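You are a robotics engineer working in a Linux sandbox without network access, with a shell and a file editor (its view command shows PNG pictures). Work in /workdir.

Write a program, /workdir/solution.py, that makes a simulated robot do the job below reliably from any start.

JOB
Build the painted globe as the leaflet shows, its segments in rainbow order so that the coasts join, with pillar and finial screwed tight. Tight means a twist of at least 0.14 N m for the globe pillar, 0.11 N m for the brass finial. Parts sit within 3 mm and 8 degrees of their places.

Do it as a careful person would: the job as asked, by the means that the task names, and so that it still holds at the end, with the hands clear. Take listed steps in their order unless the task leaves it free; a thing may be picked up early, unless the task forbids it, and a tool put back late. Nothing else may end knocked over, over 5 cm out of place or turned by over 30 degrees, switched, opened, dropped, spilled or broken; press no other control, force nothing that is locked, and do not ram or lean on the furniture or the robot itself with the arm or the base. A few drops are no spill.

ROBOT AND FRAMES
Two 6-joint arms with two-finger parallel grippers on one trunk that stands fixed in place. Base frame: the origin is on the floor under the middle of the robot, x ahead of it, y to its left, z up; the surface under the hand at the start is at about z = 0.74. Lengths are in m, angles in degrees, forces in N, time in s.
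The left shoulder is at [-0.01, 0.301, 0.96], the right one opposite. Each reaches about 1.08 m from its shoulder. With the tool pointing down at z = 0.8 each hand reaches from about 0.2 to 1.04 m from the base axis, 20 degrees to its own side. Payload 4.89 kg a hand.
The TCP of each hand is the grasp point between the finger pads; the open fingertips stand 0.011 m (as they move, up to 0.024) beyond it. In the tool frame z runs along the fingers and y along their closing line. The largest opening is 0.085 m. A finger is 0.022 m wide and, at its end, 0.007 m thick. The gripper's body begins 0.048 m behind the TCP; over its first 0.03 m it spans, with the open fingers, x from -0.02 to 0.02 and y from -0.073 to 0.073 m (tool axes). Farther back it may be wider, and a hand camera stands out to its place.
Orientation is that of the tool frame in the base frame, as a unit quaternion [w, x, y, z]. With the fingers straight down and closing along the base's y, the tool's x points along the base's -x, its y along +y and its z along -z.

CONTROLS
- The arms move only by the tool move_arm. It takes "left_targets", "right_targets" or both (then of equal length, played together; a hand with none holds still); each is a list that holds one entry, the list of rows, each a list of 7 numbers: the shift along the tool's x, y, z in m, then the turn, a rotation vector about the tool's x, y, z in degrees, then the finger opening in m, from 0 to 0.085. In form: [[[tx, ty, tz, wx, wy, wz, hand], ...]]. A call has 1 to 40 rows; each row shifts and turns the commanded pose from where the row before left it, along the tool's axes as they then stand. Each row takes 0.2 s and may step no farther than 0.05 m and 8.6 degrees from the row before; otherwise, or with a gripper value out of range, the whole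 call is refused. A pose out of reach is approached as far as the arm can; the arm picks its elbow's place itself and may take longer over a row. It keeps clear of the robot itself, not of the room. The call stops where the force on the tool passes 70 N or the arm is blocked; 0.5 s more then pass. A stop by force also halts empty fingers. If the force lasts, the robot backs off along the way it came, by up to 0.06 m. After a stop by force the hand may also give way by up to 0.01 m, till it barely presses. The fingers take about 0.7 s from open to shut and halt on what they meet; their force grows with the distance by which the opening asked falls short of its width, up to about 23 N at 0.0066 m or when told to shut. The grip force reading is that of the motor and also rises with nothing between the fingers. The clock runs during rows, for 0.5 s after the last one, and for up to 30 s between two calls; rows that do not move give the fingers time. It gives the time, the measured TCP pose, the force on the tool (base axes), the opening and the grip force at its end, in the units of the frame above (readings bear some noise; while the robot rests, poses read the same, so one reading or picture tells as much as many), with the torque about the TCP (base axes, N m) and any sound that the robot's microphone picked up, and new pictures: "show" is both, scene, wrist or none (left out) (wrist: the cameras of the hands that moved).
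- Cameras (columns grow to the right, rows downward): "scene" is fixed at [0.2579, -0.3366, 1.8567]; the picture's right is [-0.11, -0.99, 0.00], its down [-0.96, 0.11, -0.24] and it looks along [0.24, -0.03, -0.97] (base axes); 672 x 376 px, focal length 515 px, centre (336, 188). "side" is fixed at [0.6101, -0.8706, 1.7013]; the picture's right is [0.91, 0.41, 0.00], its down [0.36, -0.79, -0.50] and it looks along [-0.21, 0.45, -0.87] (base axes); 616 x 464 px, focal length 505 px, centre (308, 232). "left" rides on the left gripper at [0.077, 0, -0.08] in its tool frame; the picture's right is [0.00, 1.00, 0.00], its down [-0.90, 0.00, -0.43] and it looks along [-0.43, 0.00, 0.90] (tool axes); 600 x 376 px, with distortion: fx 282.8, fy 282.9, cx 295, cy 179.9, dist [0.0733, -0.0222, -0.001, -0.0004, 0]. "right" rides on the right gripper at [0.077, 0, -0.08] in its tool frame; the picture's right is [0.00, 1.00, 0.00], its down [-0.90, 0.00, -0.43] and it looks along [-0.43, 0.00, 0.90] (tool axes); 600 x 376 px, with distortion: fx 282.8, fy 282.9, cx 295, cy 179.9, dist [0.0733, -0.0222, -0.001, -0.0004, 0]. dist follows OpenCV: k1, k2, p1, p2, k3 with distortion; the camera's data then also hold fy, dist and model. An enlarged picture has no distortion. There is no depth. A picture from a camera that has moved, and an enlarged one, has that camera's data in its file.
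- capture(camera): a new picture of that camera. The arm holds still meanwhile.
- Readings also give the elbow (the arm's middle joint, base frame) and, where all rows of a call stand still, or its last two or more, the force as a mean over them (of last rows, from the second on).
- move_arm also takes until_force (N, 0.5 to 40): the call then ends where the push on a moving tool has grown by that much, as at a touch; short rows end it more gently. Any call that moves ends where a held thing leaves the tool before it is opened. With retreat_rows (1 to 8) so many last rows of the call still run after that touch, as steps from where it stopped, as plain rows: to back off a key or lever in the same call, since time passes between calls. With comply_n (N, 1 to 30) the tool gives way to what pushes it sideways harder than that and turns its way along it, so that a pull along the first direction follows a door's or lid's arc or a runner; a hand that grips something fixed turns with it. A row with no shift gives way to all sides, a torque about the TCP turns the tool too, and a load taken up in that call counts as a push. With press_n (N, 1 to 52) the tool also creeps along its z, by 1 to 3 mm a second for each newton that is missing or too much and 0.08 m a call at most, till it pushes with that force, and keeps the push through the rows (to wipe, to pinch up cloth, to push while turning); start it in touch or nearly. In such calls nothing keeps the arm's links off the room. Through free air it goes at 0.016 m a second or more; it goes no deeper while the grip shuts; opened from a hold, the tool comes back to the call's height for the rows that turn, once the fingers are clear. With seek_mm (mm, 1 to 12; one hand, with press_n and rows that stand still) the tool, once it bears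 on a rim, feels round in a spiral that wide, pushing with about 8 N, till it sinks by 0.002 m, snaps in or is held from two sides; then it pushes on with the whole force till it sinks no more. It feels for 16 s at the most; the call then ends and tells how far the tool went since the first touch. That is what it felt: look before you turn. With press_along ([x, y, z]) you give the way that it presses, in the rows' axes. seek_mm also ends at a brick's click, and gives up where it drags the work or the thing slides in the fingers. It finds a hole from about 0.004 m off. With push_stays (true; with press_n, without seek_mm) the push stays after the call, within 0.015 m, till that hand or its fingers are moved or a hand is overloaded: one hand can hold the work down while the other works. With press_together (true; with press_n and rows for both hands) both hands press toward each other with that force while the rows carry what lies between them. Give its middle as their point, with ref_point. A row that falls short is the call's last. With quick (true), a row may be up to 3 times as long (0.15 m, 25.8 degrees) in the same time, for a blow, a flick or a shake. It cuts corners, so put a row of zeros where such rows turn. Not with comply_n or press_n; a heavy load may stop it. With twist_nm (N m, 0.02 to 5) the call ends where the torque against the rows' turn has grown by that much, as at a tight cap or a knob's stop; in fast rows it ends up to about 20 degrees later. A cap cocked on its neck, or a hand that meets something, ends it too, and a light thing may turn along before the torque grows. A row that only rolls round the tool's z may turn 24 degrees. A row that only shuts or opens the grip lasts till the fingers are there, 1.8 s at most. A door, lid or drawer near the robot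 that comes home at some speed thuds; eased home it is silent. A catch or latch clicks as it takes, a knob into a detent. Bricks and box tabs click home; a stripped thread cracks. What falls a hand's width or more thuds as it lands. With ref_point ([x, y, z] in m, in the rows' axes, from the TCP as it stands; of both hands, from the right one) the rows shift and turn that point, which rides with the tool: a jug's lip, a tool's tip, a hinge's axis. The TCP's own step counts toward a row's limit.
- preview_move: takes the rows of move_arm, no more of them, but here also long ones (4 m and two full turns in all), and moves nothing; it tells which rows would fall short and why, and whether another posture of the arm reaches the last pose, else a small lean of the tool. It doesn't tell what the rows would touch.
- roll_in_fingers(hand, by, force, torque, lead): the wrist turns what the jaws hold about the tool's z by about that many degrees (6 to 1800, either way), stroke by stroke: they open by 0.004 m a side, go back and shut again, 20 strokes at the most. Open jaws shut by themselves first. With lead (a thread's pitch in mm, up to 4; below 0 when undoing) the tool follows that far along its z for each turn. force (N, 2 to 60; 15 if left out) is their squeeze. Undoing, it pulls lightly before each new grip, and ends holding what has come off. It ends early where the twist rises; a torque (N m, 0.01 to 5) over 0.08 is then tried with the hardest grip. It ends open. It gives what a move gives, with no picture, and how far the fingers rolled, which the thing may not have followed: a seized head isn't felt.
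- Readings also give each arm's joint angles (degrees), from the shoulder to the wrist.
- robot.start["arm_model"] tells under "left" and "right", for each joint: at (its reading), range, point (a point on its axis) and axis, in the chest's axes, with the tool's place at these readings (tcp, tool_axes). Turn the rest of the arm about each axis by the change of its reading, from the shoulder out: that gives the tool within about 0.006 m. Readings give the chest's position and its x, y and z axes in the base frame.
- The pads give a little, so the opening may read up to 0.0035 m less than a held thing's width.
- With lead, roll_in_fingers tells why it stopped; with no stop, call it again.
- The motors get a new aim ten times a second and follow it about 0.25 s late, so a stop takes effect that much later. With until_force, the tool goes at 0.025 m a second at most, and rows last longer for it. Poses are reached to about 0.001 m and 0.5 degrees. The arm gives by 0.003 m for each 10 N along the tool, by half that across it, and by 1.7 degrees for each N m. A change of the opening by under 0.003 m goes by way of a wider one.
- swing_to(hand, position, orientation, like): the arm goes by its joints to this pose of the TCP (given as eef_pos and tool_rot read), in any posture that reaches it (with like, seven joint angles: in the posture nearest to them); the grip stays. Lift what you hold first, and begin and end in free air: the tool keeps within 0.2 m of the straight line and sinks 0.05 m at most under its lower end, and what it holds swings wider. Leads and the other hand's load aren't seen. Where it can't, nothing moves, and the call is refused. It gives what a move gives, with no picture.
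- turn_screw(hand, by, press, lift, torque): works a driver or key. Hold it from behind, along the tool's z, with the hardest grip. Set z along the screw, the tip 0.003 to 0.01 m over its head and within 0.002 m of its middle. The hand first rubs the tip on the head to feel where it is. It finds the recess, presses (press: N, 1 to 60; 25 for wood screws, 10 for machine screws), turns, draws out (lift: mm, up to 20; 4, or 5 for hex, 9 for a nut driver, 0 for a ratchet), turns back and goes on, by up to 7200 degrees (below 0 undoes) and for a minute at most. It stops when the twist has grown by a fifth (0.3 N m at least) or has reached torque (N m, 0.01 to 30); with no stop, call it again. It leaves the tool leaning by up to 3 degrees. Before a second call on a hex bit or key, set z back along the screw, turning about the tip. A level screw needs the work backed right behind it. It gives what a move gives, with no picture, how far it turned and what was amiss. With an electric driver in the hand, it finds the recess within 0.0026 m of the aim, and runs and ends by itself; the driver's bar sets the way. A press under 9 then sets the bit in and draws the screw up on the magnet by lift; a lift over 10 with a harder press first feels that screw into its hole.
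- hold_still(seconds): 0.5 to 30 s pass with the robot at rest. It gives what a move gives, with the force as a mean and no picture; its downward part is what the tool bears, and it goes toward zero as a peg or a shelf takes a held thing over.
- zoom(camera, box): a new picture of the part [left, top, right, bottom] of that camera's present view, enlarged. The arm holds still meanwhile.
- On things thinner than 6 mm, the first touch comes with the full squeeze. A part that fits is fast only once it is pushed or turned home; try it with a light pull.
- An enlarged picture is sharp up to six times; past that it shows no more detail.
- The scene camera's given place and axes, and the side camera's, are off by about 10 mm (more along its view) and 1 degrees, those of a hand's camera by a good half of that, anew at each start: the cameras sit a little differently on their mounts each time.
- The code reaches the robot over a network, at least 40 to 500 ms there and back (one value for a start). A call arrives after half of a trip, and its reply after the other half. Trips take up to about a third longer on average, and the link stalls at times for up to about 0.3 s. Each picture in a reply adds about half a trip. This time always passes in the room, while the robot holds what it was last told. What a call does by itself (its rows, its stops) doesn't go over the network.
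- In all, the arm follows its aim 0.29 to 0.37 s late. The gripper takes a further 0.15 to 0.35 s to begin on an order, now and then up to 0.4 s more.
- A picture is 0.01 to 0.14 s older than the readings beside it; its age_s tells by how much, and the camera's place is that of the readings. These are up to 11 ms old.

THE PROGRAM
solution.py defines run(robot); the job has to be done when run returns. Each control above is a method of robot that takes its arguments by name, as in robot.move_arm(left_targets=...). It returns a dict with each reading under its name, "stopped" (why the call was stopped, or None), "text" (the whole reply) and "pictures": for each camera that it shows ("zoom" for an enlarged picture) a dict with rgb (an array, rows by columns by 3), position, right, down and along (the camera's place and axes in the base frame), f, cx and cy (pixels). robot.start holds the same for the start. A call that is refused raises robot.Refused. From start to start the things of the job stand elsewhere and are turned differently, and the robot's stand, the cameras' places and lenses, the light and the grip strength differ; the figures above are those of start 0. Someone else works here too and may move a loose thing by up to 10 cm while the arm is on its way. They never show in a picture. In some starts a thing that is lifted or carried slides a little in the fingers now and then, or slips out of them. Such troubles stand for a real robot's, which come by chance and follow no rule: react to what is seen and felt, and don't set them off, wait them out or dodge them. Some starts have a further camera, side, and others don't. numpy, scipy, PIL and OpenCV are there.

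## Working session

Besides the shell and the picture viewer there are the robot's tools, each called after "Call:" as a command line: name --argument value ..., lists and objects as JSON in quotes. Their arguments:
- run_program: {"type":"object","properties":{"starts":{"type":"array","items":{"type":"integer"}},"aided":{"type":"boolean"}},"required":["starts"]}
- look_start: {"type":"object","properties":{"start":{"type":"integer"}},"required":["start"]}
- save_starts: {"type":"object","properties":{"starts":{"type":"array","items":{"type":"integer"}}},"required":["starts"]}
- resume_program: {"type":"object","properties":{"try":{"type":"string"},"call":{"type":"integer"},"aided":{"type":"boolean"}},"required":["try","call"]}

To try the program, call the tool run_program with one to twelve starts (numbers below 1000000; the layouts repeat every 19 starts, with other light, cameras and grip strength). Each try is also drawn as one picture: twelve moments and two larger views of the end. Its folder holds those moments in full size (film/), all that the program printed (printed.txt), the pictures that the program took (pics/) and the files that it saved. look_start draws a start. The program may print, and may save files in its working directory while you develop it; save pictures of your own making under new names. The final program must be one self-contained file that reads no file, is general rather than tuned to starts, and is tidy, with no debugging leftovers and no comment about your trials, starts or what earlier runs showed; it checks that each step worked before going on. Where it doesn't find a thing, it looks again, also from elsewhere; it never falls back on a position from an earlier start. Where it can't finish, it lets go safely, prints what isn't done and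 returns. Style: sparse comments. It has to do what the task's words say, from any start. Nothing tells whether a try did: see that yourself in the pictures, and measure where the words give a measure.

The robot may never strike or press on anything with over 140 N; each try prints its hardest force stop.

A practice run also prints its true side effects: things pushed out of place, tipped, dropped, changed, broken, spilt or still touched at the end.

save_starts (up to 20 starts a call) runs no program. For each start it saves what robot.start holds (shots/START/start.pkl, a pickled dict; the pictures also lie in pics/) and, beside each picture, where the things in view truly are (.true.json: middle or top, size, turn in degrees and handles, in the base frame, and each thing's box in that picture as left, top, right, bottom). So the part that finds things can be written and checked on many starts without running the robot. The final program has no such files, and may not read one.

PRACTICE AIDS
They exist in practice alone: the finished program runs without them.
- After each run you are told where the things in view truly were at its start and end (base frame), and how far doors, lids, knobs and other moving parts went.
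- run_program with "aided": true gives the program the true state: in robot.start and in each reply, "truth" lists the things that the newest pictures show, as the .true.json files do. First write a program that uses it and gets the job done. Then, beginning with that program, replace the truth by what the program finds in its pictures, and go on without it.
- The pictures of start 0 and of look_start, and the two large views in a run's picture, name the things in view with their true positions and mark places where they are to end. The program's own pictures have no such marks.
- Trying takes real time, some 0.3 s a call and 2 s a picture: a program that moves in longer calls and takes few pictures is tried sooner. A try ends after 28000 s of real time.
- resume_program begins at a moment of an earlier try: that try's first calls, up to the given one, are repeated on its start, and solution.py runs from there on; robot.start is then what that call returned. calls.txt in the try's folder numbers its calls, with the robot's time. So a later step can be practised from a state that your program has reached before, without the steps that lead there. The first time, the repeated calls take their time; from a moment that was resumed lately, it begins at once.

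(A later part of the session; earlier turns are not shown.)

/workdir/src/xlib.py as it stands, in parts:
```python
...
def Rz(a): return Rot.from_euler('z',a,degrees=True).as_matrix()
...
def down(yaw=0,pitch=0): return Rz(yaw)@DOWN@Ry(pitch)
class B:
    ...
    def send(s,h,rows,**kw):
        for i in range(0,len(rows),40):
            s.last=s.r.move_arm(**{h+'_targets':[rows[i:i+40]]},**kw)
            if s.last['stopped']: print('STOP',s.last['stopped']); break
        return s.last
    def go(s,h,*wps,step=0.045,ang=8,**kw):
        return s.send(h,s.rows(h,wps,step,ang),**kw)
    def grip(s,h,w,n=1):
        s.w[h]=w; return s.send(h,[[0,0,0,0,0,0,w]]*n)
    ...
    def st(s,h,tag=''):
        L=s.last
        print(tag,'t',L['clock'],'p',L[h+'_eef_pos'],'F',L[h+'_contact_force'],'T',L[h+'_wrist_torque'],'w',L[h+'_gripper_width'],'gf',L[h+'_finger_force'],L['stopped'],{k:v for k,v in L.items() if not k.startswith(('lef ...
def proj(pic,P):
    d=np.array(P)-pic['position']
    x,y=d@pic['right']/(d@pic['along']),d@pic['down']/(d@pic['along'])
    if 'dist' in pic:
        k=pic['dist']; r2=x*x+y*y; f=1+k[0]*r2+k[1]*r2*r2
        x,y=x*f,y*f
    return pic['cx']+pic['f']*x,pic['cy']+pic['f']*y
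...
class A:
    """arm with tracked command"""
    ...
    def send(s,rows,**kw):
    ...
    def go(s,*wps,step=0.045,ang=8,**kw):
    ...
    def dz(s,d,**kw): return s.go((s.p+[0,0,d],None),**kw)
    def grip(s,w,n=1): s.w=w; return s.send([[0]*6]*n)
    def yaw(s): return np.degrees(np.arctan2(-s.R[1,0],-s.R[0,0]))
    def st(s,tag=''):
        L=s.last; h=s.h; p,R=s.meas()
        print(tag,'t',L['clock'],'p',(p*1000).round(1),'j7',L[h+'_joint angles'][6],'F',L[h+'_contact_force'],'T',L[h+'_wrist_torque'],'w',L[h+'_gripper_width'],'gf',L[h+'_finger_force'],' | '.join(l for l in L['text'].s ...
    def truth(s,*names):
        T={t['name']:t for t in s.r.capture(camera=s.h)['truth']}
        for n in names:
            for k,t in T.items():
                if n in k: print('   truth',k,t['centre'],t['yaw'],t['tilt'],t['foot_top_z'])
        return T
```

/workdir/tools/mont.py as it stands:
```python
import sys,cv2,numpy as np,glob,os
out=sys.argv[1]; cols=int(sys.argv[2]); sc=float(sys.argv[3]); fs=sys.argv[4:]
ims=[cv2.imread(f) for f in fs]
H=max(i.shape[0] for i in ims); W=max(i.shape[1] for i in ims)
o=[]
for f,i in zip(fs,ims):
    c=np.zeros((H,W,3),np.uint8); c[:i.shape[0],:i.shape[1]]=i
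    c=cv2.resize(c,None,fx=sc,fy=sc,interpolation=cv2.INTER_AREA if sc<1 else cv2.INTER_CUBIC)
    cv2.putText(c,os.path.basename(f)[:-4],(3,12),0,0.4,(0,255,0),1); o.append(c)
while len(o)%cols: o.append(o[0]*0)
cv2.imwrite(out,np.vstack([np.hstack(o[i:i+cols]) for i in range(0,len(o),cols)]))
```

```bash
cd /workdir; d=$(ls -d runs/* | tail -1); head -c 5000 $d/printed.txt
```

```text
grip t 8.1 p [ 511.3 -393.8  906.2] j7 -13.8 F [-0.5, -0.2, -0.6] T [0.01, -0.01, 0.01] w 0.0082 gf 24.8 right_mean force: [-0.08, 0.16, 0.09]
above t 13.3 p [ 497.1 -249.7  945.5] j7 4.7 F [-0.8, 0.5, -0.4] T [0.05, -0.01, 0.01] w 0.0082 gf 24.8 right_mean force: [0.14, -0.04, -0.26]
   truth globe pillar [0.496, -0.25, 0.88] -25.0 0 [0.779, 0.98]
clock: 13.3
left_eef_pos: [0.4508, 0.3494, 1.1007]
left_tool_rot: [-0.001, 0.0, 1.0, 0.001]
left_contact_force: [-0.3, 0.9, 0.0]
left_mean force: [-0.13, 0.13, -0.04]
left_wrist_torque: [-0.01, 0.02, 0.0]
left_gripper_width: 0.085
left_finger_force: 0.0
left_joint angles: [-9.4, -16.0, 0.0, 109.8, 93.7, 90.1, -9.4]
left_elbow: [-0.0515, 0.397, 1.3669]
right_eef_pos: [0.4984, -0.2498, 0.9459]
right_tool_rot: [0.0, 0.0, 1.0, -0.001]
right_contact_force: [-0.8, 0.5, -0.4]
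right_mean force: [0.14, -0.04, -0.26]
right_wrist_torque: [0.05, -0.01, 0.01]
right_gripper_width: 0.0082
right_finger_force: 24.8
right_joint angles: [4.7, 1.6, 0.0, 118.5, 120.1, 90.1, 4.7]
right_elbow: [0.0704, -0.4119, 1.3855]
right joints allow a turn about the tool's z of: [170.0, -180.0]
chest position: [0.0, -0.0001, 0.96]
chest axes: [[1.0, 0.0, 0.0], [0.0, 1.0, 0.0], [0.0, 0.0, 1.0]]
touch t 15.7 p [ 498.  -250.   933.2] j7 4.7 F [2.8, 0.9, -0.6] T [0.04, -0.08, -0.02] w 0.0082 gf 24.9 stopped in row 9 (right hand): the force on the tool changed by as much as was asked; the commanded pose now lies on the row's line, as far along as the tool got
   truth globe pillar [0.497, -0.25, 0.867] -24.0 0 [0.767, 0.968]
seek t 33.2 p [ 498.3 -248.2  932.6] j7 6.5 F [-1.8, -5.7, 8.7] T [-0.18, 0.1, 0.01] w 0.0082 gf 24.5 right_mean force: [0.47, 0.18, 7.47] | the right tool went since the first touch: [0.0001, 0.0019, -0.0003]
   truth globe pillar [0.497, -0.249, 0.868] -21.0 1 [0.767, 0.968]
turn t 35.2 p [ 497.5 -248.2  933.2] j7 53.0 F [-3.1, -5.7, 5.8] T [-0.3, 0.23, 0.04] w 0.0075 gf 24.7 
   truth globe pillar [0.497, -0.247, 0.868] -63.0 1 [0.767, 0.969]
   truth weighted globe foot [0.496, -0.249, 0.758] -90.0 1 [0.74, 0.776]
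turn t 37.2 p [ 497.6 -247.8  933.6] j7 101.3 F [-4.0, -3.2, 6.0] T [-0.13, 0.23, -0.02] w 0.0075 gf 24.9 
   truth globe pillar [0.498, -0.246, 0.868] -111.0 2 [0.768, 0.969]
   truth weighted globe foot [0.496, -0.249, 0.759] -90.0 2 [0.739, 0.778]
turn t 39.3 p [ 497.1 -247.7  933.5] j7 148.9 F [-4.0, -1.6, 5.6] T [-0.01, 0.18, 0.06] w 0.0075 gf 24.5 
   truth globe pillar [0.499, -0.247, 0.869] -157.0 2 [0.768, 0.969]
   truth weighted globe foot [0.496, -0.249, 0.759] -90.0 2 [0.739, 0.778]
roll t 57.0 p [ 493.2 -248.4  932.8] j7 149.0 F [0.3, 0.3, -0.2] T [0.04, 0.01, -0.01] w 0.0136 gf 0.1 right_mean force: [-0.41, 0.16, -0.1] | fingers rolled: 180.0 | strokes: 2
   truth globe pillar [0.495, -0.245, 0.866] 23.0 0 [0.766, 0.966]
   truth weighted globe foot [0.495, -0.245, 0.757] -95.0 0 [0.74, 0.774]
roll t 74.6 p [ 495.3 -243.6  931.6] j7 149.5 F [0.1, 0.7, -0.5] T [-0.02, 0.02, 0.02] w 0.0136 gf 0.1 right_mean force: [0.23, -0.14, -0.07] | fingers rolled: 180.0 | strokes: 2
   truth globe pillar [0.495, -0.245, 0.866] -157.0 0 [0.765, 0.966]
   truth weighted globe foot [0.495, -0.245, 0.757] -95.0 0 [0.74, 0.774]
roll t 92.3 p [ 492.8 -245.6  931.1] j7 149.3 F [0.6, 0.5, 0.7] T [0.05, 0.0, 0.02] w 0.0136 gf 0.0 right_mean force: [-0.21, 0.16, -0.13] | fingers rolled: 180.0 | strokes: 2
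   truth globe pillar [0.495, -0.245, 0.865] 23.0 0 [0.765, 0.965]
   truth weighted globe foot [0.495, -0.245, 0.757] -96.0 0 [0.74, 0.774]
roll t 110.0 p [ 494.4 -244.1  930.4] j7 149.6 F [-0.3, -0.3, 0.8] T [-0.02, 0.03, -0.01] w 0.0136 gf 0.2 right_mean force: [0.16, 0.06, -0.07] | fingers rolled: 180.0 | strokes: 2
   truth globe pillar [0.495, -0.245, 0.864] -157.0 0 [0.764, 0.965]
   truth weighted globe foot [0.495, -0.245, 0.757] -96.0 0 [0.74, 0.774]
roll t 128.3 p [ 492.9 -245.4  929.9] j7 149.4 F [-0.1, -0.8, -1.3] T [-0.02, 0.05, -0.02] w 0.0136 gf 0.0 right_mean force: [-0.13, -0.06, -0.14] | fingers rolled: 180.0 | strokes: 2
   truth globe pillar [0.495, -0.245, 0.864] 23.0 0 [0.764, 0.964]
   truth weighted globe foot [0.495, -0.245, 0.757] -96.0 0 [0.74, 0.774]
roll t 146.0 p [ 494.4 -244.4  929.4] j7 149.4 F [0.3, 0.8, 0.1] T [0.01, -0.03, 0.0] w 0.0136 gf 0.2 right_mean force: [-0.15, 0.01, -0.12] | fingers rolled: 180.0 | strokes: 2
   truth globe pillar [0.495, -0.245, 0.863] -156.0 0 [0.763, 0.963]
   truth weighted globe foot [0.495, -0.245, 0.757] -96.0 0 [0.74, 0.774]
roll t 164.3 p [ 493.2 -245.   928.9] j7 149.1 F [0.9, 0.2, -0.7] T [0.03, 0.02, -0.02] w 0.0136 gf 0.2 right_mean force: [-0.35, 0.15, -0.02] | fingers rolled: 180.0 | strokes: 2
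   truth globe pillar [0.495, -0.245, 0.862] 24.0 0 [0.762, 0.963]
   truth weighted globe foot [0.495, -0.245, 0.757] -96.0 0 [0.74, 0.774]
roll t 182.0 p [ 493.7 -245.2  928.8] j7 148.8 F [-0.3, 0.1, 0.5] T [0.0, 0.0, -0.01] w 0.0136 gf 0.0 right_mean force: [-0.27, 0.18, -0.08] | fingers rolled: 180.0 | str
```

```bash
cd /workdir; cat > src/x1.py <<'E'
def run(robot):
    a=A(robot,'right')
    T=a.truth('pillar'); f=np.array(T['globe pillar']['centre'][:2])
    a.w=0.03
    a.go((np.r_[f,0.929],down(-90)),(None,down(0))); a.grip(0,3); a.st('grip')
    ts=[]
    for k in range(12):
        a.send([[0,0,0,0,0,3]]*2); ts.append(a.last['right_wrist_torque'][2])
    print(ts,np.mean(ts)); a.truth('pillar','foot')
    a.grip(0.06); a.dz(0.1)
    R=down(90,-50)
    g=np.r_[f,0.801]-R[:,2]*0.010
    a.go((g-R[:,2]*0.1+[0,0,0.15],R),(g-R[:,2]*0.07,R)); a.go((g,R),step=0.01,until_force=8); a.st('at'); robot.capture(camera='scene')
    a.grip(0,3); a.st('grip'); a.truth('pillar','foot')
    for k in range(20):
        Q=Rz(-2); c=np.r_[f,0]
        a.go((c+Q@(a.p-c),Q@a.R)); a.st(f'turn{k}')
        if k%2: a.truth('pillar','foot')
    a.grip(0.06); a.truth('pillar','foot')
E
cat src/xlib.py src/x1.py > solution.py
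```

```text
(no output)
```

Call:
resume_program --try "007_start2" --call 36 --aided true

```text
start 2: the program ran to its end; ended at 239 s after 56 calls; force stops 0; side effects: none; picture: runs/008_start2/film.png
truly, at the start (base frame, m): weighted globe foot middle [0.497, -0.25, 0.757], turned -90.0 degrees; south cap middle [0.406, -0.116, 0.793], turned -93.0 degrees; red globe segment middle [0.557, 0.108, 0.79], turned -17.0 degrees; orange globe segment middle [0.558, -0.526, 0.799], turned -96.0 degrees; yellow globe segment middle [0.491, -0.649, 0.79], turned 56.0 degrees; green globe segment middle [0.421, 0.113, 0.79], turned -120.0 degrees; teal globe segment middle [0.603, -0.212, 0.79], turned -1.0 degrees; blue globe segment middle [0.558, -0.122, 0.79], turned -71.0 degrees; purple globe segment middle [0.793, -0.02, 0.79], turned 101.0 degrees; pink globe segment middle [0.647, -0.581, 0.79], turned 60.0 degrees; north cap middle [0.407, -0.381, 0.761], turned -90.0 degrees; globe pillar middle [0.51, -0.394, 0.84], turned -25.0 degrees; brass finial middle [0.404, -0.27, 0.754], turned -6.0 degrees; drying board middle [0.497, -0.5, 0.749], turned -90.0 degrees; drying board middle [0.497, 0.0, 0.749], turned -90.0 degrees; black spacer middle [0.427, 0.18, 0.744], turned -180.0 degrees
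truly, at the end (base frame, m): weighted globe foot middle [0.495, -0.243, 0.757], turned -119.0 degrees; south cap middle [0.406, -0.116, 0.793], turned -93.0 degrees; red globe segment middle [0.557, 0.108, 0.79], turned -17.0 degrees; orange globe segment middle [0.558, -0.526, 0.799], turned -96.0 degrees; yellow globe segment middle [0.491, -0.649, 0.79], turned 56.0 degrees; green globe segment middle [0.421, 0.113, 0.79], turned -120.0 degrees; teal globe segment middle [0.603, -0.212, 0.79], turned -1.0 degrees; blue globe segment middle [0.558, -0.122, 0.79], turned -71.0 degrees; purple globe segment middle [0.793, -0.02, 0.79], turned 101.0 degrees; pink globe segment middle [0.647, -0.581, 0.79], turned 60.0 degrees; north cap middle [0.407, -0.381, 0.761], turned -90.0 degrees; globe pillar middle [0.495, -0.243, 0.862], turned -53.0 degrees; brass finial middle [0.404, -0.27, 0.754], turned -6.0 degrees; drying board middle [0.497, 0.0, 0.749], turned -90.0 degrees; drying board middle [0.497, -0.5, 0.749], turned -90.0 degrees; leaflet middle [0.772, -0.291, 0.873], turned -89.0 degrees
 [0.0, 0.0, 0.7] T [-0.02, 0.01, 0.19] w 0.0347 gf 25.1 
   truth globe pillar [0.496, -0.243, 0.862] -30.0 0 [0.762, 0.963]
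   truth weighted globe foot [0.496, -0.243, 0.757] -103.0 0 [0.74, 0.774]
turn8 t 226.1 p [ 491.9 -251.4  806.8] j7 -96.9 F [0.4, 0.1, 0.2] T [0.01, 0.01, 0.26] w 0.0347 gf 24.6 
turn9 t 227.0 p [ 491.6 -251.3  806.8] j7 -93.6 F [0.8, -0.4, 0.8] T [0.01, -0.04, 0.25] w 0.0347 gf 25.3 
   truth globe pillar [0.496, -0.243, 0.862] -34.0 0 [0.762, 0.963]
   truth weighted globe foot [0.496, -0.243, 0.757] -103.0 0 [0.74, 0.774]
turn10 t 228.0 p [ 491.4 -251.2  806.8] j7 -91.0 F [1.0, -0.4, 0.1] T [-0.04, 0.01, 0.25] w 0.0347 gf 25.1 
turn11 t 228.9 p [ 490.8 -251.1  807. ] j7 -87.7 F [-0.7, -0.9, -0.2] T [-0.03, 0.03, 0.16] w 0.0347 gf 24.3 
   truth globe pillar [0.495, -0.243, 0.862] -38.0 0 [0.762, 0.962]
   truth weighted globe foot [0.495, -0.243, 0.757] -104.0 0 [0.74, 0.774]
turn12 t 230.0 p [ 490.3 -250.9  807. ] j7 -84.3 F [0.3, -0.4, -0.3] T [0.0, -0.01, 0.27] w 0.0347 gf 24.8 
turn13 t 230.9 p [ 490.3 -250.7  806.8] j7 -81.4 F [-2.1, -2.3, 0.8] T [0.03, 0.11, 0.33] w 0.0347 gf 25.0 
   truth globe pillar [0.495, -0.243, 0.862] -41.0 0 [0.762, 0.963]
   truth weighted globe foot [0.495, -0.243, 0.757] -107.0 0 [0.74, 0.774]
turn14 t 231.9 p [ 489.4 -250.7  807. ] j7 -77.5 F [2.0, -0.4, 2.1] T [-0.03, -0.02, 0.13] w 0.0347 gf 24.9 
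turn15 t 232.8 p [ 489.  -250.4  807. ] j7 -74.8 F [0.4, -0.7, -0.1] T [-0.01, 0.03, 0.31] w 0.0347 gf 24.7 
   truth globe pillar [0.495, -0.243, 0.862] -45.0 0 [0.762, 0.963]
   truth weighted globe foot [0.495, -0.243, 0.757] -111.0 0 [0.74, 0.774]
turn16 t 233.9 p [ 489.3 -250.6  806.9] j7 -71.0 F [1.2, 0.0, -0.7] T [0.02, -0.01, 0.16] w 0.0347 gf 24.8 
turn17 t 234.8 p [ 488.9 -250.3  806.9] j7 -67.8 F [-0.5, -2.7, 1.9] T [-0.05, 0.04, 0.22] w 0.0347 gf 24.7 
   truth globe pillar [0.495, -0.243, 0.862] -49.0 0 [0.762, 0.962]
   truth weighted globe foot [0.495, -0.243, 0.757] -115.0 0 [0.74, 0.774]
turn18 t 235.8 p [ 488.6 -250.2  806.7] j7 -64.6 F [-0.7, 0.0, 0.9] T [-0.15, -0.12, 0.23] w 0.0347 gf 24.8 
turn19 t 236.8 p [ 488.4 -250.2  806.7] j7 -61.5 F [0.0, -0.3, 0.1] T [-0.06, -0.03, 0.12] w 0.0347 gf 24.5 
   truth globe pillar [0.495, -0.244, 0.862] -52.0 0 [0.762, 0.963]
   truth weighted globe foot [0.495, -0.244, 0.757] -118.0 0 [0.74, 0.774]
   truth globe pillar [0.495, -0.243, 0.862] -53.0 0 [0.762, 0.962]
   truth weighted globe foot [0.495, -0.243, 0.757] -119.0 0 [0.74, 0.774]
```

```bash
cd /workdir; d=$(ls -d runs/* | tail -1); head -c 2500 $d/printed.txt
```

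```text
   truth globe pillar [0.495, -0.245, 0.862] -8.0 0 [0.762, 0.963]
grip t 188.8 p [ 494.6 -244.9  928.8] j7 5.6 F [0.1, -0.8, 0.4] T [0.0, -0.01, 0.03] w 0.0078 gf 24.7 right_mean force: [-0.07, -0.28, 0.14]
[0.05, 0.01, -0.01, 0.03, 0.08, 0.06, 0.1, 0.0, 0.03, 0.0, 0.06, 0.04] 0.0375
   truth globe pillar [0.496, -0.244, 0.862] -14.0 0 [0.762, 0.963]
   truth weighted globe foot [0.496, -0.244, 0.757] -102.0 0 [0.74, 0.774]
at t 215.2 p [ 494.3 -252.5  806.8] j7 -119.9 F [0.0, 0.7, -0.3] T [0.01, -0.03, 0.03] w 0.0601 gf 0.1 
grip t 217.2 p [ 494.6 -252.6  807.1] j7 -119.8 F [1.7, -1.9, 1.1] T [0.0, 0.01, -0.01] w 0.0347 gf 25.0 right_mean force: [1.2, -1.2, 0.05]
   truth globe pillar [0.496, -0.244, 0.862] -14.0 0 [0.762, 0.963]
   truth weighted globe foot [0.496, -0.244, 0.757] -102.0 0 [0.74, 0.774]
turn0 t 218.2 p [ 494.  -252.5  807.1] j7 -117.6 F [1.2, -2.1, -0.3] T [0.03, 0.02, 0.07] w 0.0347 gf 24.8 
turn1 t 219.2 p [ 493.5 -252.6  806.9] j7 -115.4 F [-1.6, -3.0, -1.0] T [-0.01, -0.03, 0.09] w 0.0347 gf 24.5 
   truth globe pillar [0.495, -0.244, 0.862] -18.0 0 [0.762, 0.963]
   truth weighted globe foot [0.495, -0.244, 0.757] -102.0 0 [0.74, 0.774]
turn2 t 220.2 p [ 493.3 -252.3  806.9] j7 -113.1 F [-3.1, -1.6, -1.2] T [0.0, 0.0, 0.15] w 0.0347 gf 24.8 
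turn3 t 221.1 p [ 493.2 -251.9  806.8] j7 -110.6 F [-2.4, -0.2, 1.2] T [-0.1, -0.15, 0.09] w 0.0347 gf 24.7 
   truth globe pillar [0.496, -0.243, 0.862] -22.0 0 [0.762, 0.963]
   truth weighted globe foot [0.495, -0.243, 0.757] -103.0 0 [0.74, 0.774]
turn4 t 222.1 p [ 493.  -251.9  806.8] j7 -108.4 F [-2.9, 1.4, 1.0] T [-0.02, 0.02, 0.21] w 0.0347 gf 24.4 
turn5 t 223.1 p [ 492.7 -251.8  806.8] j7 -105.3 F [-1.5, 0.0, -0.2] T [-0.02, 0.01, 0.23] w 0.0347 gf 24.4 
   truth globe pillar [0.496, -0.243, 0.862] -26.0 0 [0.762, 0.963]
   truth weighted globe foot [0.496, -0.243, 0.757] -103.0 0 [0.74, 0.774]
turn6 t 224.1 p [ 492.4 -251.4  806.9] j7 -103.0 F [-1.0, -1.0, -0.2] T [-0.08, 0.0, 0.21] w 0.0347 gf 24.6 
turn7 t 225.0 p [ 492.1 -251.4  806.9] j7 -99.8 F [0.0, 0.0, 0.7] T [-0.02, 0.01, 0.19] w 0.0347 gf 25.1 
   truth globe pillar [0.496, -0.243, 0.862] -30.0 0 [0.762, 0.963]
   truth weighted globe foot [0.496, -0.243, 0.757] -103.0 0 [0.74, 0.774]
turn8 t 226.1 p [ 491.9 -251.4  806.8] j7 -96.9 F [0.4, 0.1, 0.2] T [0.01, 0.01, 0.26] w 0.0347 gf 24.6 
turn9 t 227.0 p [ 491.6 -251.3  806.8] j7 -93.6 F [0.8, -0.4, 0.8] T [0.01, -0.04, 0.25] w 0.0347 gf 25.3 
   truth globe pillar [0.496, -0
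```

```bash
cd /workdir; cat > src/x1.py <<'E'
def wrap(a): return (a+180)%360-180
def run(robot):
    T={t['name']:t for t in robot.start['truth']}
    l=A(robot,'left'); a=A(robot,'right')
    l.go(([0.45,0.45,1.1],None))
    def travel(xy,z,yaw,**kw):
        y0=a.yaw(); p0=a.p; p1=np.r_[xy,z]
        a.go(*[(p0+(p1-p0)*k/3,down(y0+(yaw-y0)*k/3)) for k in(1,2,3)],**kw)
    def zoom(P,half):
        pic=robot.capture(camera='right')['pictures']['right']; u,v=proj(pic,P)
        robot.zoom(camera='right',box=[int(u-half),int(v-half),int(u+half),int(v+half)])
    c=np.array(T['globe pillar']['centre'][:2]); f=np.array(T['weighted globe foot']['centre'][:2])
    a.w=0.04
    travel(c,1.02,0); a.go((np.r_[c,0.905],None),step=0.02); a.grip(0)
    a.dz(0.05,step=0.02); travel(f,0.955,160,step=0.02); a.dz(-0.01); zoom(np.r_[f,0.78],80)
    a.dz(-0.02,step=0.002,until_force=6); a.st('touch'); a.truth('pillar')
    for k in range(7):
        a.send([[0,0,0.00125*20/360,0,0,20]]*16,twist_nm=0.05); a.st('turn')
        stop=a.last['stopped']
        a.grip(0.02); t=a.truth('pillar','foot')
        if stop: break
        a.send([[0,0,0,0,0,-20]]*16); a.grip(0)
    f=np.array(t['globe pillar']['centre'][:2])
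    a.grip(0.06); a.dz(0.12); travel(f,a.p[2],90)
    R=down(90,-50)
    g=np.r_[f,0.801]-R[:,2]*0.010
    a.go((g-R[:,2]*0.1+[0,0,0.18],R),(g-R[:,2]*0.07,R)); a.go((g,R),step=0.01,until_force=8)
    a.grip(0,3); a.st('grip'); c=np.r_[f,0]
    a.go(*[(c+Rz(-k*1.5)@(a.p-c),Rz(-k*1.5)@a.R) for k in range(1,27)],twist_nm=0.2); a.st('tight'); a.truth('pillar','foot')
    a.grip(0.06); a.go((a.p-a.R[:,2]*0.07,None)); a.dz(0.2); a.go((None,down(90)))
    f=np.array(a.truth('pillar','foot')['globe pillar']['centre'][:2])
    c=np.array(T['south cap']['centre'][:2]); a.w=0.04
    travel(c,1.05,0); a.go((np.r_[c,0.845],None),step=0.02); a.grip(0)
    a.dz(0.25,step=0.03); travel(f,1.095,0,step=0.03); a.dz(-0.02); zoom(np.r_[f,0.96],130)
    a.dz(-0.175,step=0.005,until_force=6); a.st('south'); a.truth('south','pillar'); a.grip(0.04); a.dz(0.12)
    t=a.truth('south','pillar')['south cap']; f=np.array(t['centre'][:2]); y0=t['yaw']
    for k,n in enumerate('red orange yellow green teal blue purple pink'.split()):
        s=T[n+' globe segment']; c=np.array(s['centre'])+Rz(s['yaw'])@[-0.012,0,0]
        side=-90
        if abs(wrap(s['yaw']+side))>145 or abs(wrap(y0+45*k+side))>165: side=90
        a.w=0.03
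        travel(c[:2],1.06,wrap(s['yaw']+side)); a.go((c+[0,0,0.035+0.024+0.03],None)); a.dz(-0.026,step=0.005); a.grip(0); a.st(n)
        a.dz(0.02,step=0.005); a.go((np.r_[c[:2],1.055],None),step=0.03)
        e=Rz(y0+45*k)[:2,0]
        travel(c[:2],1.1,wrap(y0+45*k+side),step=0.03); travel(f+e*0.031,1.1,wrap(y0+45*k+side),step=0.03)
        zt=0.828+0.085+0.028
        a.go((np.r_[f+e*0.031,zt+0.11],None),step=0.02); zoom(np.r_[f,0.92],110)
        a.go((np.r_[f+e*0.031,zt+0.014],None),step=0.005,until_force=5); a.st('low')
        a.go((np.r_[f+e*0.028,zt+0.014],None)); zoom(np.r_[f+e*0.02,0.88],130); a.truth(n,'south')
        a.dz(-0.018,step=0.002,until_force=6); a.st('in'); a.truth(n)
        a.grip(0.016); a.st('open'); a.dz(0.07,step=0.015); t=a.truth(n,'south')['south cap']; y0=t['yaw']; f=np.array(t['centre'][:2])
        a.go((np.r_[a.p[:2],1.06],None))
    c=np.array(T['north cap']['centre'][:2]); a.w=0.04
    travel(c,1.05,0); a.go((np.r_[c,0.795],None),step=0.02); a.grip(0)
    a.dz(0.25,step=0.03); travel(f,1.045,0,step=0.03); a.dz(-0.02); zoom(np.r_[f,0.96],150)
    a.dz(-0.065,step=0.005,until_force=6); a.st('north'); a.truth('north','pillar'); a.grip(0.04); a.dz(0.08)
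    a.truth('north')
    c=np.array(T['brass finial']['centre'][:2]); a.w=0.04
    travel(c,1.05,90); a.go((np.r_[c,0.768],None),step=0.02,until_force=6); a.st('finial'); a.grip(0)
E
cat src/xlib.py src/x1.py > solution.py
```

```text
(no output)
```

Call:
run_program --starts '[2]' --aided true

```text
start 2: the program ran to its end; ended at 423 s after 259 calls; force stops 1, the hardest at 79 N; side effects: globe segment6 on the floor; picture: runs/009_start2/film.png
truly, at the start (base frame, m): weighted globe foot middle [0.497, -0.25, 0.757], turned -90.0 degrees; south cap middle [0.406, -0.116, 0.793], turned -93.0 degrees; red globe segment middle [0.557, 0.108, 0.79], turned -17.0 degrees; orange globe segment middle [0.558, -0.526, 0.799], turned -96.0 degrees; yellow globe segment middle [0.491, -0.649, 0.79], turned 56.0 degrees; green globe segment middle [0.421, 0.113, 0.79], turned -120.0 degrees; teal globe segment middle [0.603, -0.212, 0.79], turned -1.0 degrees; blue globe segment middle [0.558, -0.122, 0.79], turned -71.0 degrees; purple globe segment middle [0.793, -0.02, 0.79], turned 101.0 degrees; pink globe segment middle [0.647, -0.581, 0.79], turned 60.0 degrees; north cap middle [0.407, -0.381, 0.761], turned -90.0 degrees; globe pillar middle [0.51, -0.394, 0.84], turned -25.0 degrees; brass finial middle [0.404, -0.27, 0.754], turned -6.0 degrees; drying board middle [0.497, -0.5, 0.749], turned -90.0 degrees; drying board middle [0.497, 0.0, 0.749], turned -90.0 degrees; black spacer middle [0.427, 0.18, 0.744], turned -180.0 degrees
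truly, at the end (base frame, m): weighted globe foot middle [0.504, -0.253, 0.757], turned -147.0 degrees; south cap middle [0.504, -0.253, 0.855], turned -98.0 degrees; red globe segment middle [0.499, -0.292, 0.874], turned -98.0 degrees; orange globe segment middle [0.528, -0.284, 0.874], turned -53.0 degrees; yellow globe segment middle [0.543, -0.258, 0.874], turned -9.0 degrees; green globe segment middle [0.367, 0.113, 0.79], turned -126.0 degrees; teal globe segment middle [0.51, -0.214, 0.874], turned 80.0 degrees; blue globe segment middle [0.548, -0.108, 0.79], turned 167.0 degrees; purple globe segment middle [0.536, -0.16, 0.03], turned 86.0 degrees; pink globe segment middle [0.333, -0.338, 0.755], turned -38.0 degrees; north cap middle [0.504, -0.253, 0.931], turned -89.0 degrees; globe pillar middle [0.504, -0.253, 0.862], turned 128.0 degrees; brass finial middle [0.404, -0.27, 0.754], turned -6.0 degrees; drying board middle [0.497, -0.5, 0.749], turned -90.0 degrees; drying board middle [0.497, 0.0, 0.749], turned -90.0 degrees; red hill wheel middle [0.497, 0.48, 0.748], turned -146.0 degrees
was asked; the commanded pose now lies on the row's line, as far along as the tool got
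   truth purple globe segment [0.467, -0.25, 0.885] 173.0 1 [0.834, 0.935]
open t 358.0 p [ 477.4 -251.2  947.1] j7 -78.2 F [-3.0, -0.4, 1.3] T [-0.01, -0.08, 0.01] w 0.0153 gf 0.0 right_mean force: [-3.52, 0.48, 0.88]
   truth purple globe segment [0.363, -0.153, 0.07] 158.0 48 [0.01, 0.129]
   truth south cap [0.504, -0.253, 0.855] -98.0 0 [0.802, 0.908]
pink t 369.5 p [ 642.3 -593.7  855.4] j7 1.1 F [0.8, 0.2, 0.4] T [0.01, 0.01, 0.01] w 0.0113 gf 24.8 right_mean force: [0.08, 0.23, -0.16]
low t 385.1 p [ 480.1 -271.5 1024.6] j7 -124.7 F [-0.4, 0.0, 1.5] T [-0.03, 0.03, -0.01] w 0.0108 gf 24.1 stopped in row 8 (right hand): the force on the tool changed by as much as was asked; the commanded pose now lies on the row's line, as far along as the tool got
   truth pink globe segment [0.478, -0.281, 0.959] -142.0 1 [0.909, 1.01]
   truth south cap [0.504, -0.253, 0.855] -97.0 0 [0.802, 0.909]
in t 387.7 p [ 482.7 -271.8 1018.2] j7 -124.7 F [-0.8, 0.8, 2.1] T [0.06, 0.06, 0.01] w 0.0108 gf 24.7 stops so far: 1, the hardest at 79 N | stopped in row 3 (right hand): the force on the tool changed by as much as was asked; the commanded pose now lies on the row's line, as far along as the tool got
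   truth pink globe segment [0.478, -0.281, 0.959] -142.0 1 [0.909, 1.01]
open t 389.3 p [ 482.9 -271.8 1018.1] j7 -124.7 F [0.4, -0.3, 0.0] T [0.02, 0.0, -0.04] w 0.016 gf 0.3 right_mean force: [-0.31, -0.19, 0.08] | stops so far: 1, the hardest at 79 N
   truth pink globe segment [0.333, -0.338, 0.755] -38.0 90 [0.719, 0.791]
   truth south cap [0.504, -0.253, 0.855] -98.0 0 [0.802, 0.908]
north t 408.6 p [ 504.8 -253.3 1001.9] j7 4.7 F [0.4, -0.6, -0.5] T [0.03, 0.01, 0.01] w 0.024 gf 24.6 stops so far: 1, the hardest at 79 N | stopped in row 7 (right hand): the force on the tool changed by as much as was asked; the commanded pose now lies on the row's line, as far along as the tool got
   truth north cap [0.507, -0.254, 0.967] -90.0 4 [0.941, 0.993]
   truth globe pillar [0.504, -0.253, 0.862] 128.0 0 [0.762, 0.963]
   truth north cap [0.503, -0.253, 0.931] -89.0 0 [0.909, 0.952]
finial t 421.7 p [ 404.2 -271.4  892. ] j7 -86.6 F [-1.5, 1.0, 0.3] T [0.02, -0.04, 0.03] w 0.0402 gf 0.0 stops so far: 1, the hardest at 79 N | stopped in row 9 (right hand): the force on the tool changed by as much as was asked; the commanded pose now lies on the row's line, as far along as the tool got
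```

```bash
cd /workdir; d=$(ls -d runs/* | tail -1); cat $d/printed.txt | sed 's/(right hand): the force on the tool changed.*/FORCE/; s/globe segment//; s/right_mean force.*//' | cut -c1-200 | head -75
```

```text
touch t 17.9 p [ 497.6 -250.3  939.8] j7 -155.0 F [0.1, 0.8, 0.4] T [-0.01, -0.04, -0.02] w 0.0081 gf 24.7 stopped in row 6 FORCE
   truth globe pillar [0.501, -0.251, 0.874] 135.0 0 [0.774, 0.974]
turn t 21.9 p [ 497.4 -250.6  938.5] j7 164.3 F [-0.4, -0.5, -0.5] T [-0.01, 0.04, 0.01] w 0.0081 gf 24.1 
   truth globe pillar [0.497, -0.25, 0.867] 176.0 0 [0.767, 0.967]
   truth weighted globe foot [0.497, -0.25, 0.757] -90.0 0 [0.74, 0.774]
turn t 33.1 p [ 498.1 -249.9  937.4] j7 164.9 F [3.6, 0.1, 1.5] T [0.0, 0.0, 0.03] w 0.0075 gf 24.2 
   truth globe pillar [0.499, -0.25, 0.866] -143.0 0 [0.766, 0.966]
   truth weighted globe foot [0.499, -0.25, 0.757] -95.0 0 [0.74, 0.774]
turn t 43.9 p [ 498.2 -251.   935. ] j7 164.7 F [1.4, -1.1, -0.3] T [0.01, -0.06, 0.03] w 0.008 gf 24.7 
   truth globe pillar [0.501, -0.251, 0.865] -102.0 0 [0.765, 0.965]
   truth weighted globe foot [0.501, -0.251, 0.757] -105.0 0 [0.74, 0.774]
turn t 55.4 p [ 496.7 -251.7  934.8] j7 164.9 F [-1.8, -2.3, 4.5] T [0.03, -0.02, 0.06] w 0.0076 gf 25.3 
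   truth globe pillar [0.5, -0.252, 0.864] -54.0 0 [0.764, 0.964]
   truth weighted globe foot [0.5, -0.252, 0.757] -108.0 0 [0.74, 0.774]
turn t 68.4 p [ 497.3 -249.8  932.2] j7 164.8 F [2.1, -1.8, -0.3] T [-0.07, 0.03, 0.01] w 0.0083 gf 25.2 
   truth globe pillar [0.501, -0.251, 0.863] -13.0 0 [0.763, 0.963]
   truth weighted globe foot [0.501, -0.251, 0.757] -123.0 0 [0.74, 0.774]
turn t 78.8 p [ 498.5 -251.4  931.5] j7 41.6 F [1.5, -0.8, -0.7] T [0.1, -0.04, 0.03] w 0.0081 gf 24.7 stopped in row 12 (right hand): the torque grew by the amount asked; the commanded pose is now th
   truth globe pillar [0.501, -0.253, 0.862] 164.0 0 [0.762, 0.963]
   truth weighted globe foot [0.501, -0.253, 0.757] -125.0 0 [0.74, 0.774]
grip t 96.2 p [ 500.6 -261.2  807.2] j7 -121.9 F [-3.3, -0.3, -0.8] T [0.02, 0.06, 0.03] w 0.0349 gf 24.8 
tight t 105.7 p [ 497.2 -260.2  807.2] j7 -66.6 F [-0.3, -2.0, 0.4] T [0.0, -0.02, 0.25] w 0.0346 gf 24.7 
   truth globe pillar [0.504, -0.253, 0.862] 127.0 0 [0.762, 0.963]
   truth weighted globe foot [0.504, -0.253, 0.757] -147.0 0 [0.74, 0.774]
   truth globe pillar [0.504, -0.253, 0.862] 128.0 0 [0.762, 0.963]
   truth weighted globe foot [0.504, -0.253, 0.757] -147.0 0 [0.74, 0.774]
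south t 127.0 p [ 504.1 -251.7 1065.9] j7 3.1 F [0.2, -0.2, 0.1] T [0.04, 0.03, 0.02] w 0.0181 gf 25.6 stopped in row 4 FORCE
   truth south cap [0.508, -0.252, 1.015] -95.0 1 [0.96, 1.07]
   truth globe pillar [0.504, -0.253, 0.862] 128.0 0 [0.762, 0.963]
   truth south cap [0.503, -0.253, 0.855] -97.0 0 [0.802, 0.908]
   truth globe pillar [0.504, -0.253, 0.862] 128.0 0 [0.762, 0.963]
red t 137.7 p [546.6 111.2 851.4] j7 -35.9 F [0.3, -0.1, 0.5] T [-0.02, 0.01, 0.01] w 0.0108 gf 24.9 
low t 154.6 p [ 497.9 -283.8  956.6] j7 7.6 F [-0.1, 0.4, -1.3] T [-0.01, 0.02, 0.03] w 0.0108 gf 24.6 
   truth red  [0.498, -0.291, 0.895] -97.0 0 [0.845, 0.945]
   truth south cap [0.503, -0.253, 0.855] -97.0 0 [0.802, 0.908]
in t 158.2 p [ 498.2 -281.   944.7] j7 8.0 F [-0.1, -2.0, -0.2] T [-0.02, 0.01, -0.02] w 0.0108 gf 24.5 stopped in row 9 FORCE
   truth red  [0.498, -0.291, 0.883] -97.0 1 [0.833, 0.934]
open t 160.1 p [ 498.3 -280.1  945.5] j7 8.0 F [-0.3, -2.7, 2.5] T [0.13, -0.03, -0.03] w 0.0153 gf 0.1 
   truth red  [0.498, -0.293, 0.874] -97.0 0 [0.824, 0.924]
   truth south cap [0.504, -0.253, 0.855] -98.0 0 [0.802, 0.909]
orange t 169.7 p [ 558.1 -514.1  863.9] j7 -19.7 F [-0.4, 0.0, 0.2] T [0.02, -0.03, -0.01] w 0.0106 gf 25.0 
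low t 184.1 p [ 521.7 -275.9  955.5] j7 -35.2 F [0.3, 0.0, 0.0] T [0.0, -0.05, 0.01] w 0.0106 gf 24.6 
   truth orange  [0.528, -0.283, 0.891] -53.0 1 [0.84, 0.942]
   truth south cap [0.503, -0.253, 0.855] -98.0 0 [0.802, 0.908]
in t 187.7 p [ 519.9 -275.1  944.7] j7 -35.2 F [0.5, -1.6, 1.0] T [0.0, 0.02, 0.01] w 0.0106 gf 24.5 stopped in row 9 FORCE
   truth orange  [0.527, -0.284, 0.88] -53.0 1 [0.83, 0.931]
open t 189.2 p [ 520.1 -274.9  945.5] j7 -35.2 F [1.7, -2.3, 1.8] T [0.06, 0.06, 0.04] w 0.0152 gf 0.1 
   truth orange  [0.528, -0.285, 0.874] -53.0 0 [0.824, 0.924]
   truth south cap [0.504, -0.253, 0.855] -98.0 0 [0.802, 0.909]
yellow t 199.6 p [ 484.5 -658.5  856.6] j7 -11.0 F [-0.6, 0.0, -0.5] T [-0.04, 0.01, 0.01] w 0.0109 gf 25.4 
low t 216.0 p [ 534.  -255.6  954.5] j7 101.7 F [0.6, 0.0, -1.5] T [-0.01, 0.01, 0.03] w 0.0109 gf 25.5 
   truth yellow  [0.543, -0.256, 0.889] -5.0 1 [0.838, 0.939]
   truth south cap [0.504, -0.253, 0.855] -98.0 0 [0.802, 0.909]
in t 219.7 p [ 531.1 -256.   944.3] j7 101.7 F [0.2, -0.4, 0.6] T [0.03, 0.01, -0.01] w 0.0109 gf 24.1 stopped in row 9 FORCE
   truth yellow  [0.542, -0.257, 0.877] -4.0 1 [0.827, 0.928]
open t 221.1 p [ 531.6 -256.   945.2] j7 101.7 F [3.7, -0.9, 1.6] T [0.02, 0.08, 0.0] w 0.0153 gf 0.1 
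   truth yellow  [0.544, -0.258, 0.874] -7.0 1 [0.824, 0.924]
   truth south cap [0.504, -0.253, 0.855] -97.0 1 [0.802, 0.909]
green t 231.6 p [426.3 123.9 850.6] j7 74.3 F [0.3, -0.4, -0.4] T [0.02, -0.04, 0.02] w 0.0 gf 20.5 
low t 250.3 p [ 527.2 -231.7  954.9] j7 -121.2 F [-0.2, -0.3, 0.5] T [0.02, 0.0, 0.01] w 0.0 gf 20.1 
   truth green  [0.367, 0.113, 0.79] -126.0 0 [0.74, 0.84]
   truth south cap [0.504, -0.253, 0.855] -97.0 1 [0.802, 0.909]
in t 254.4 p [ 524.9 -234.9  940.4] j7 -121.5 F [0.4, 0.3, 0.2] T [-0.01, 0.02, 0.01] w 0.0 gf 20.3 stopped in row 10 FORCE
   truth green  [0.367, 0.113, 0.79] -126.0 0 [0.74, 0.84]
open t 255.9 p [ 525.9 -234.3  942.3] j7 -121.4 F [3.0, 1.9, 3.1] T [-0.14, 0.15, 0.01] w 0.015 gf 0.0 
   truth green  [0.367, 0.113, 0.79] -126.0 0 [0.74, 0.84]
   truth south cap [0.504, -0.253, 0.855] -97.0 0 [0.802, 0.909]
teal t 270.5 p [ 590.1 -210.6  853.3] j7 99.2 F [-0.4, 0.7, 0.0] T [0.02, -0.01, 0.0] w 0.0105 gf 24.8 
low t 285.1 p [ 506.2 -220.3  955.2] j7 15.6 F [-0.3, 1.1, -1.9] T [-0.02, -0.01, -0.03] w 0.0105 gf 25.1 
   truth teal  [0.509, -0.214, 0.891] 81.0 0 [0.841, 0.941]
   truth south cap [0.504, -0.253, 0.855] -97.0 0 [0.802, 0.909]
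in t 288.8 p [ 505.9 -223.   943.2] j7 15.3 F [0.6, 0.0, 1.2] T [-0.05, -0.01, 0.0] w 0.0105 gf 24.2 stopped in row 10 FORCE
   truth teal  [0.509, -0.214, 0.879] 81.0 1 [0.829, 0.929]
open t 290.3 p [ 505.7 -222.8  944.2] j7 15.2 F [1.8, 2.3, 2.1] T [-0.09, 0.03, 0.06] w 0.0151 gf 0.0 
   truth teal  [0.509, -0.214, 0.874] 80.0 0 [0.824, 0.924]
```

```bash
cd /workdir; d=runs/009_start2; cat $d/printed.txt | sed 's/(right hand): the force on the tool changed.*/FORCE/; s/globe segment//; s/right_mean force.*//' | cut -c1-200 | sed -n 76,92p; ls $d/pics | grep zoom.png | tr '\n' ' '; z=($d/pics/*zoom.png); python3 tools/mont.py v/a.png 3 0.8 ${z[0]} ${z[1]} ${z[2]} ${z[3]} ${z[4]} ${z[5]} ${z[7]} ${z[11]} ${z[14]} ${z[15]} ${z[16]} ${z[18]}
```

```text
   truth south cap [0.503, -0.253, 0.855] -97.0 0 [0.802, 0.908]
blue t 300.1 p [ 553.9 -112.1  852.6] j7 -0.3 F [0.7, 0.1, -0.3] T [0.0, -0.03, -0.01] w 0.011 gf 24.7 
low t 317.0 p [ 484.6 -229.5  956.6] j7 149.4 F [0.2, -0.3, -0.9] T [0.01, -0.02, -0.03] w 0.0001 gf 20.1 
   truth blue  [0.548, -0.108, 0.79] 167.0 0 [0.74, 0.84]
   truth south cap [0.503, -0.253, 0.855] -97.0 0 [0.802, 0.908]
in t 321.0 p [ 486.1 -231.5  941.4] j7 149.3 F [-0.3, 0.2, 5.7] T [-0.09, -0.09, -0.01] w 0.0001 gf 19.8 
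   truth blue  [0.548, -0.108, 0.79] 167.0 0 [0.74, 0.84]
open t 322.9 p [ 485.8 -230.3  943.1] j7 149.6 F [-2.3, 2.4, 3.9] T [-0.16, -0.14, 0.0] w 0.015 gf 0.0 
   truth blue  [0.548, -0.108, 0.79] 167.0 0 [0.74, 0.84]
   truth south cap [0.504, -0.253, 0.855] -97.0 0 [0.802, 0.909]
purple t 336.0 p [793.8 -32.  852. ] j7 7.5 F [0.1, 0.2, 0.4] T [-0.01, -0.01, -0.01] w 0.0107 gf 24.5 
low t 352.7 p [ 474.3 -250.4  957.2] j7 -78.3 F [-1.2, 0.0, -0.8] T [-0.01, 0.03, 0.01] w 0.0107 gf 24.6 
   truth purple  [0.467, -0.249, 0.895] 173.0 1 [0.845, 0.946]
   truth south cap [0.505, -0.253, 0.856] -97.0 1 [0.802, 0.91]
in t 356.4 p [ 476.6 -250.9  946.3] j7 -78.5 F [-4.0, 0.8, 0.7] T [0.05, 0.15, 0.03] w 0.0107 gf 25.1 stopped in row 10 FORCE
   truth purple  [0.467, -0.25, 0.885] 173.0 1 [0.834, 0.935]
open t 358.0 p [ 477.4 -251.2  947.1] j7 -78.2 F [-3.0, -0.4, 1.3] T [-0.01, -0.08, 0.01] w 0.0153 gf 0.0 
013_zoom.png 081_zoom.png 100_zoom.png 104_zoom.png 125_zoom.png 129_zoom.png 150_zoom.png 154_zoom.png 174_zoom.png 179_zoom.png 199_zoom.png 203_zoom.png 223_zoom.png 227_zoom.png 246_zoom.png 251_zoom.png 270_zoom.png 274_zoom.png 290_zoom.png 
```

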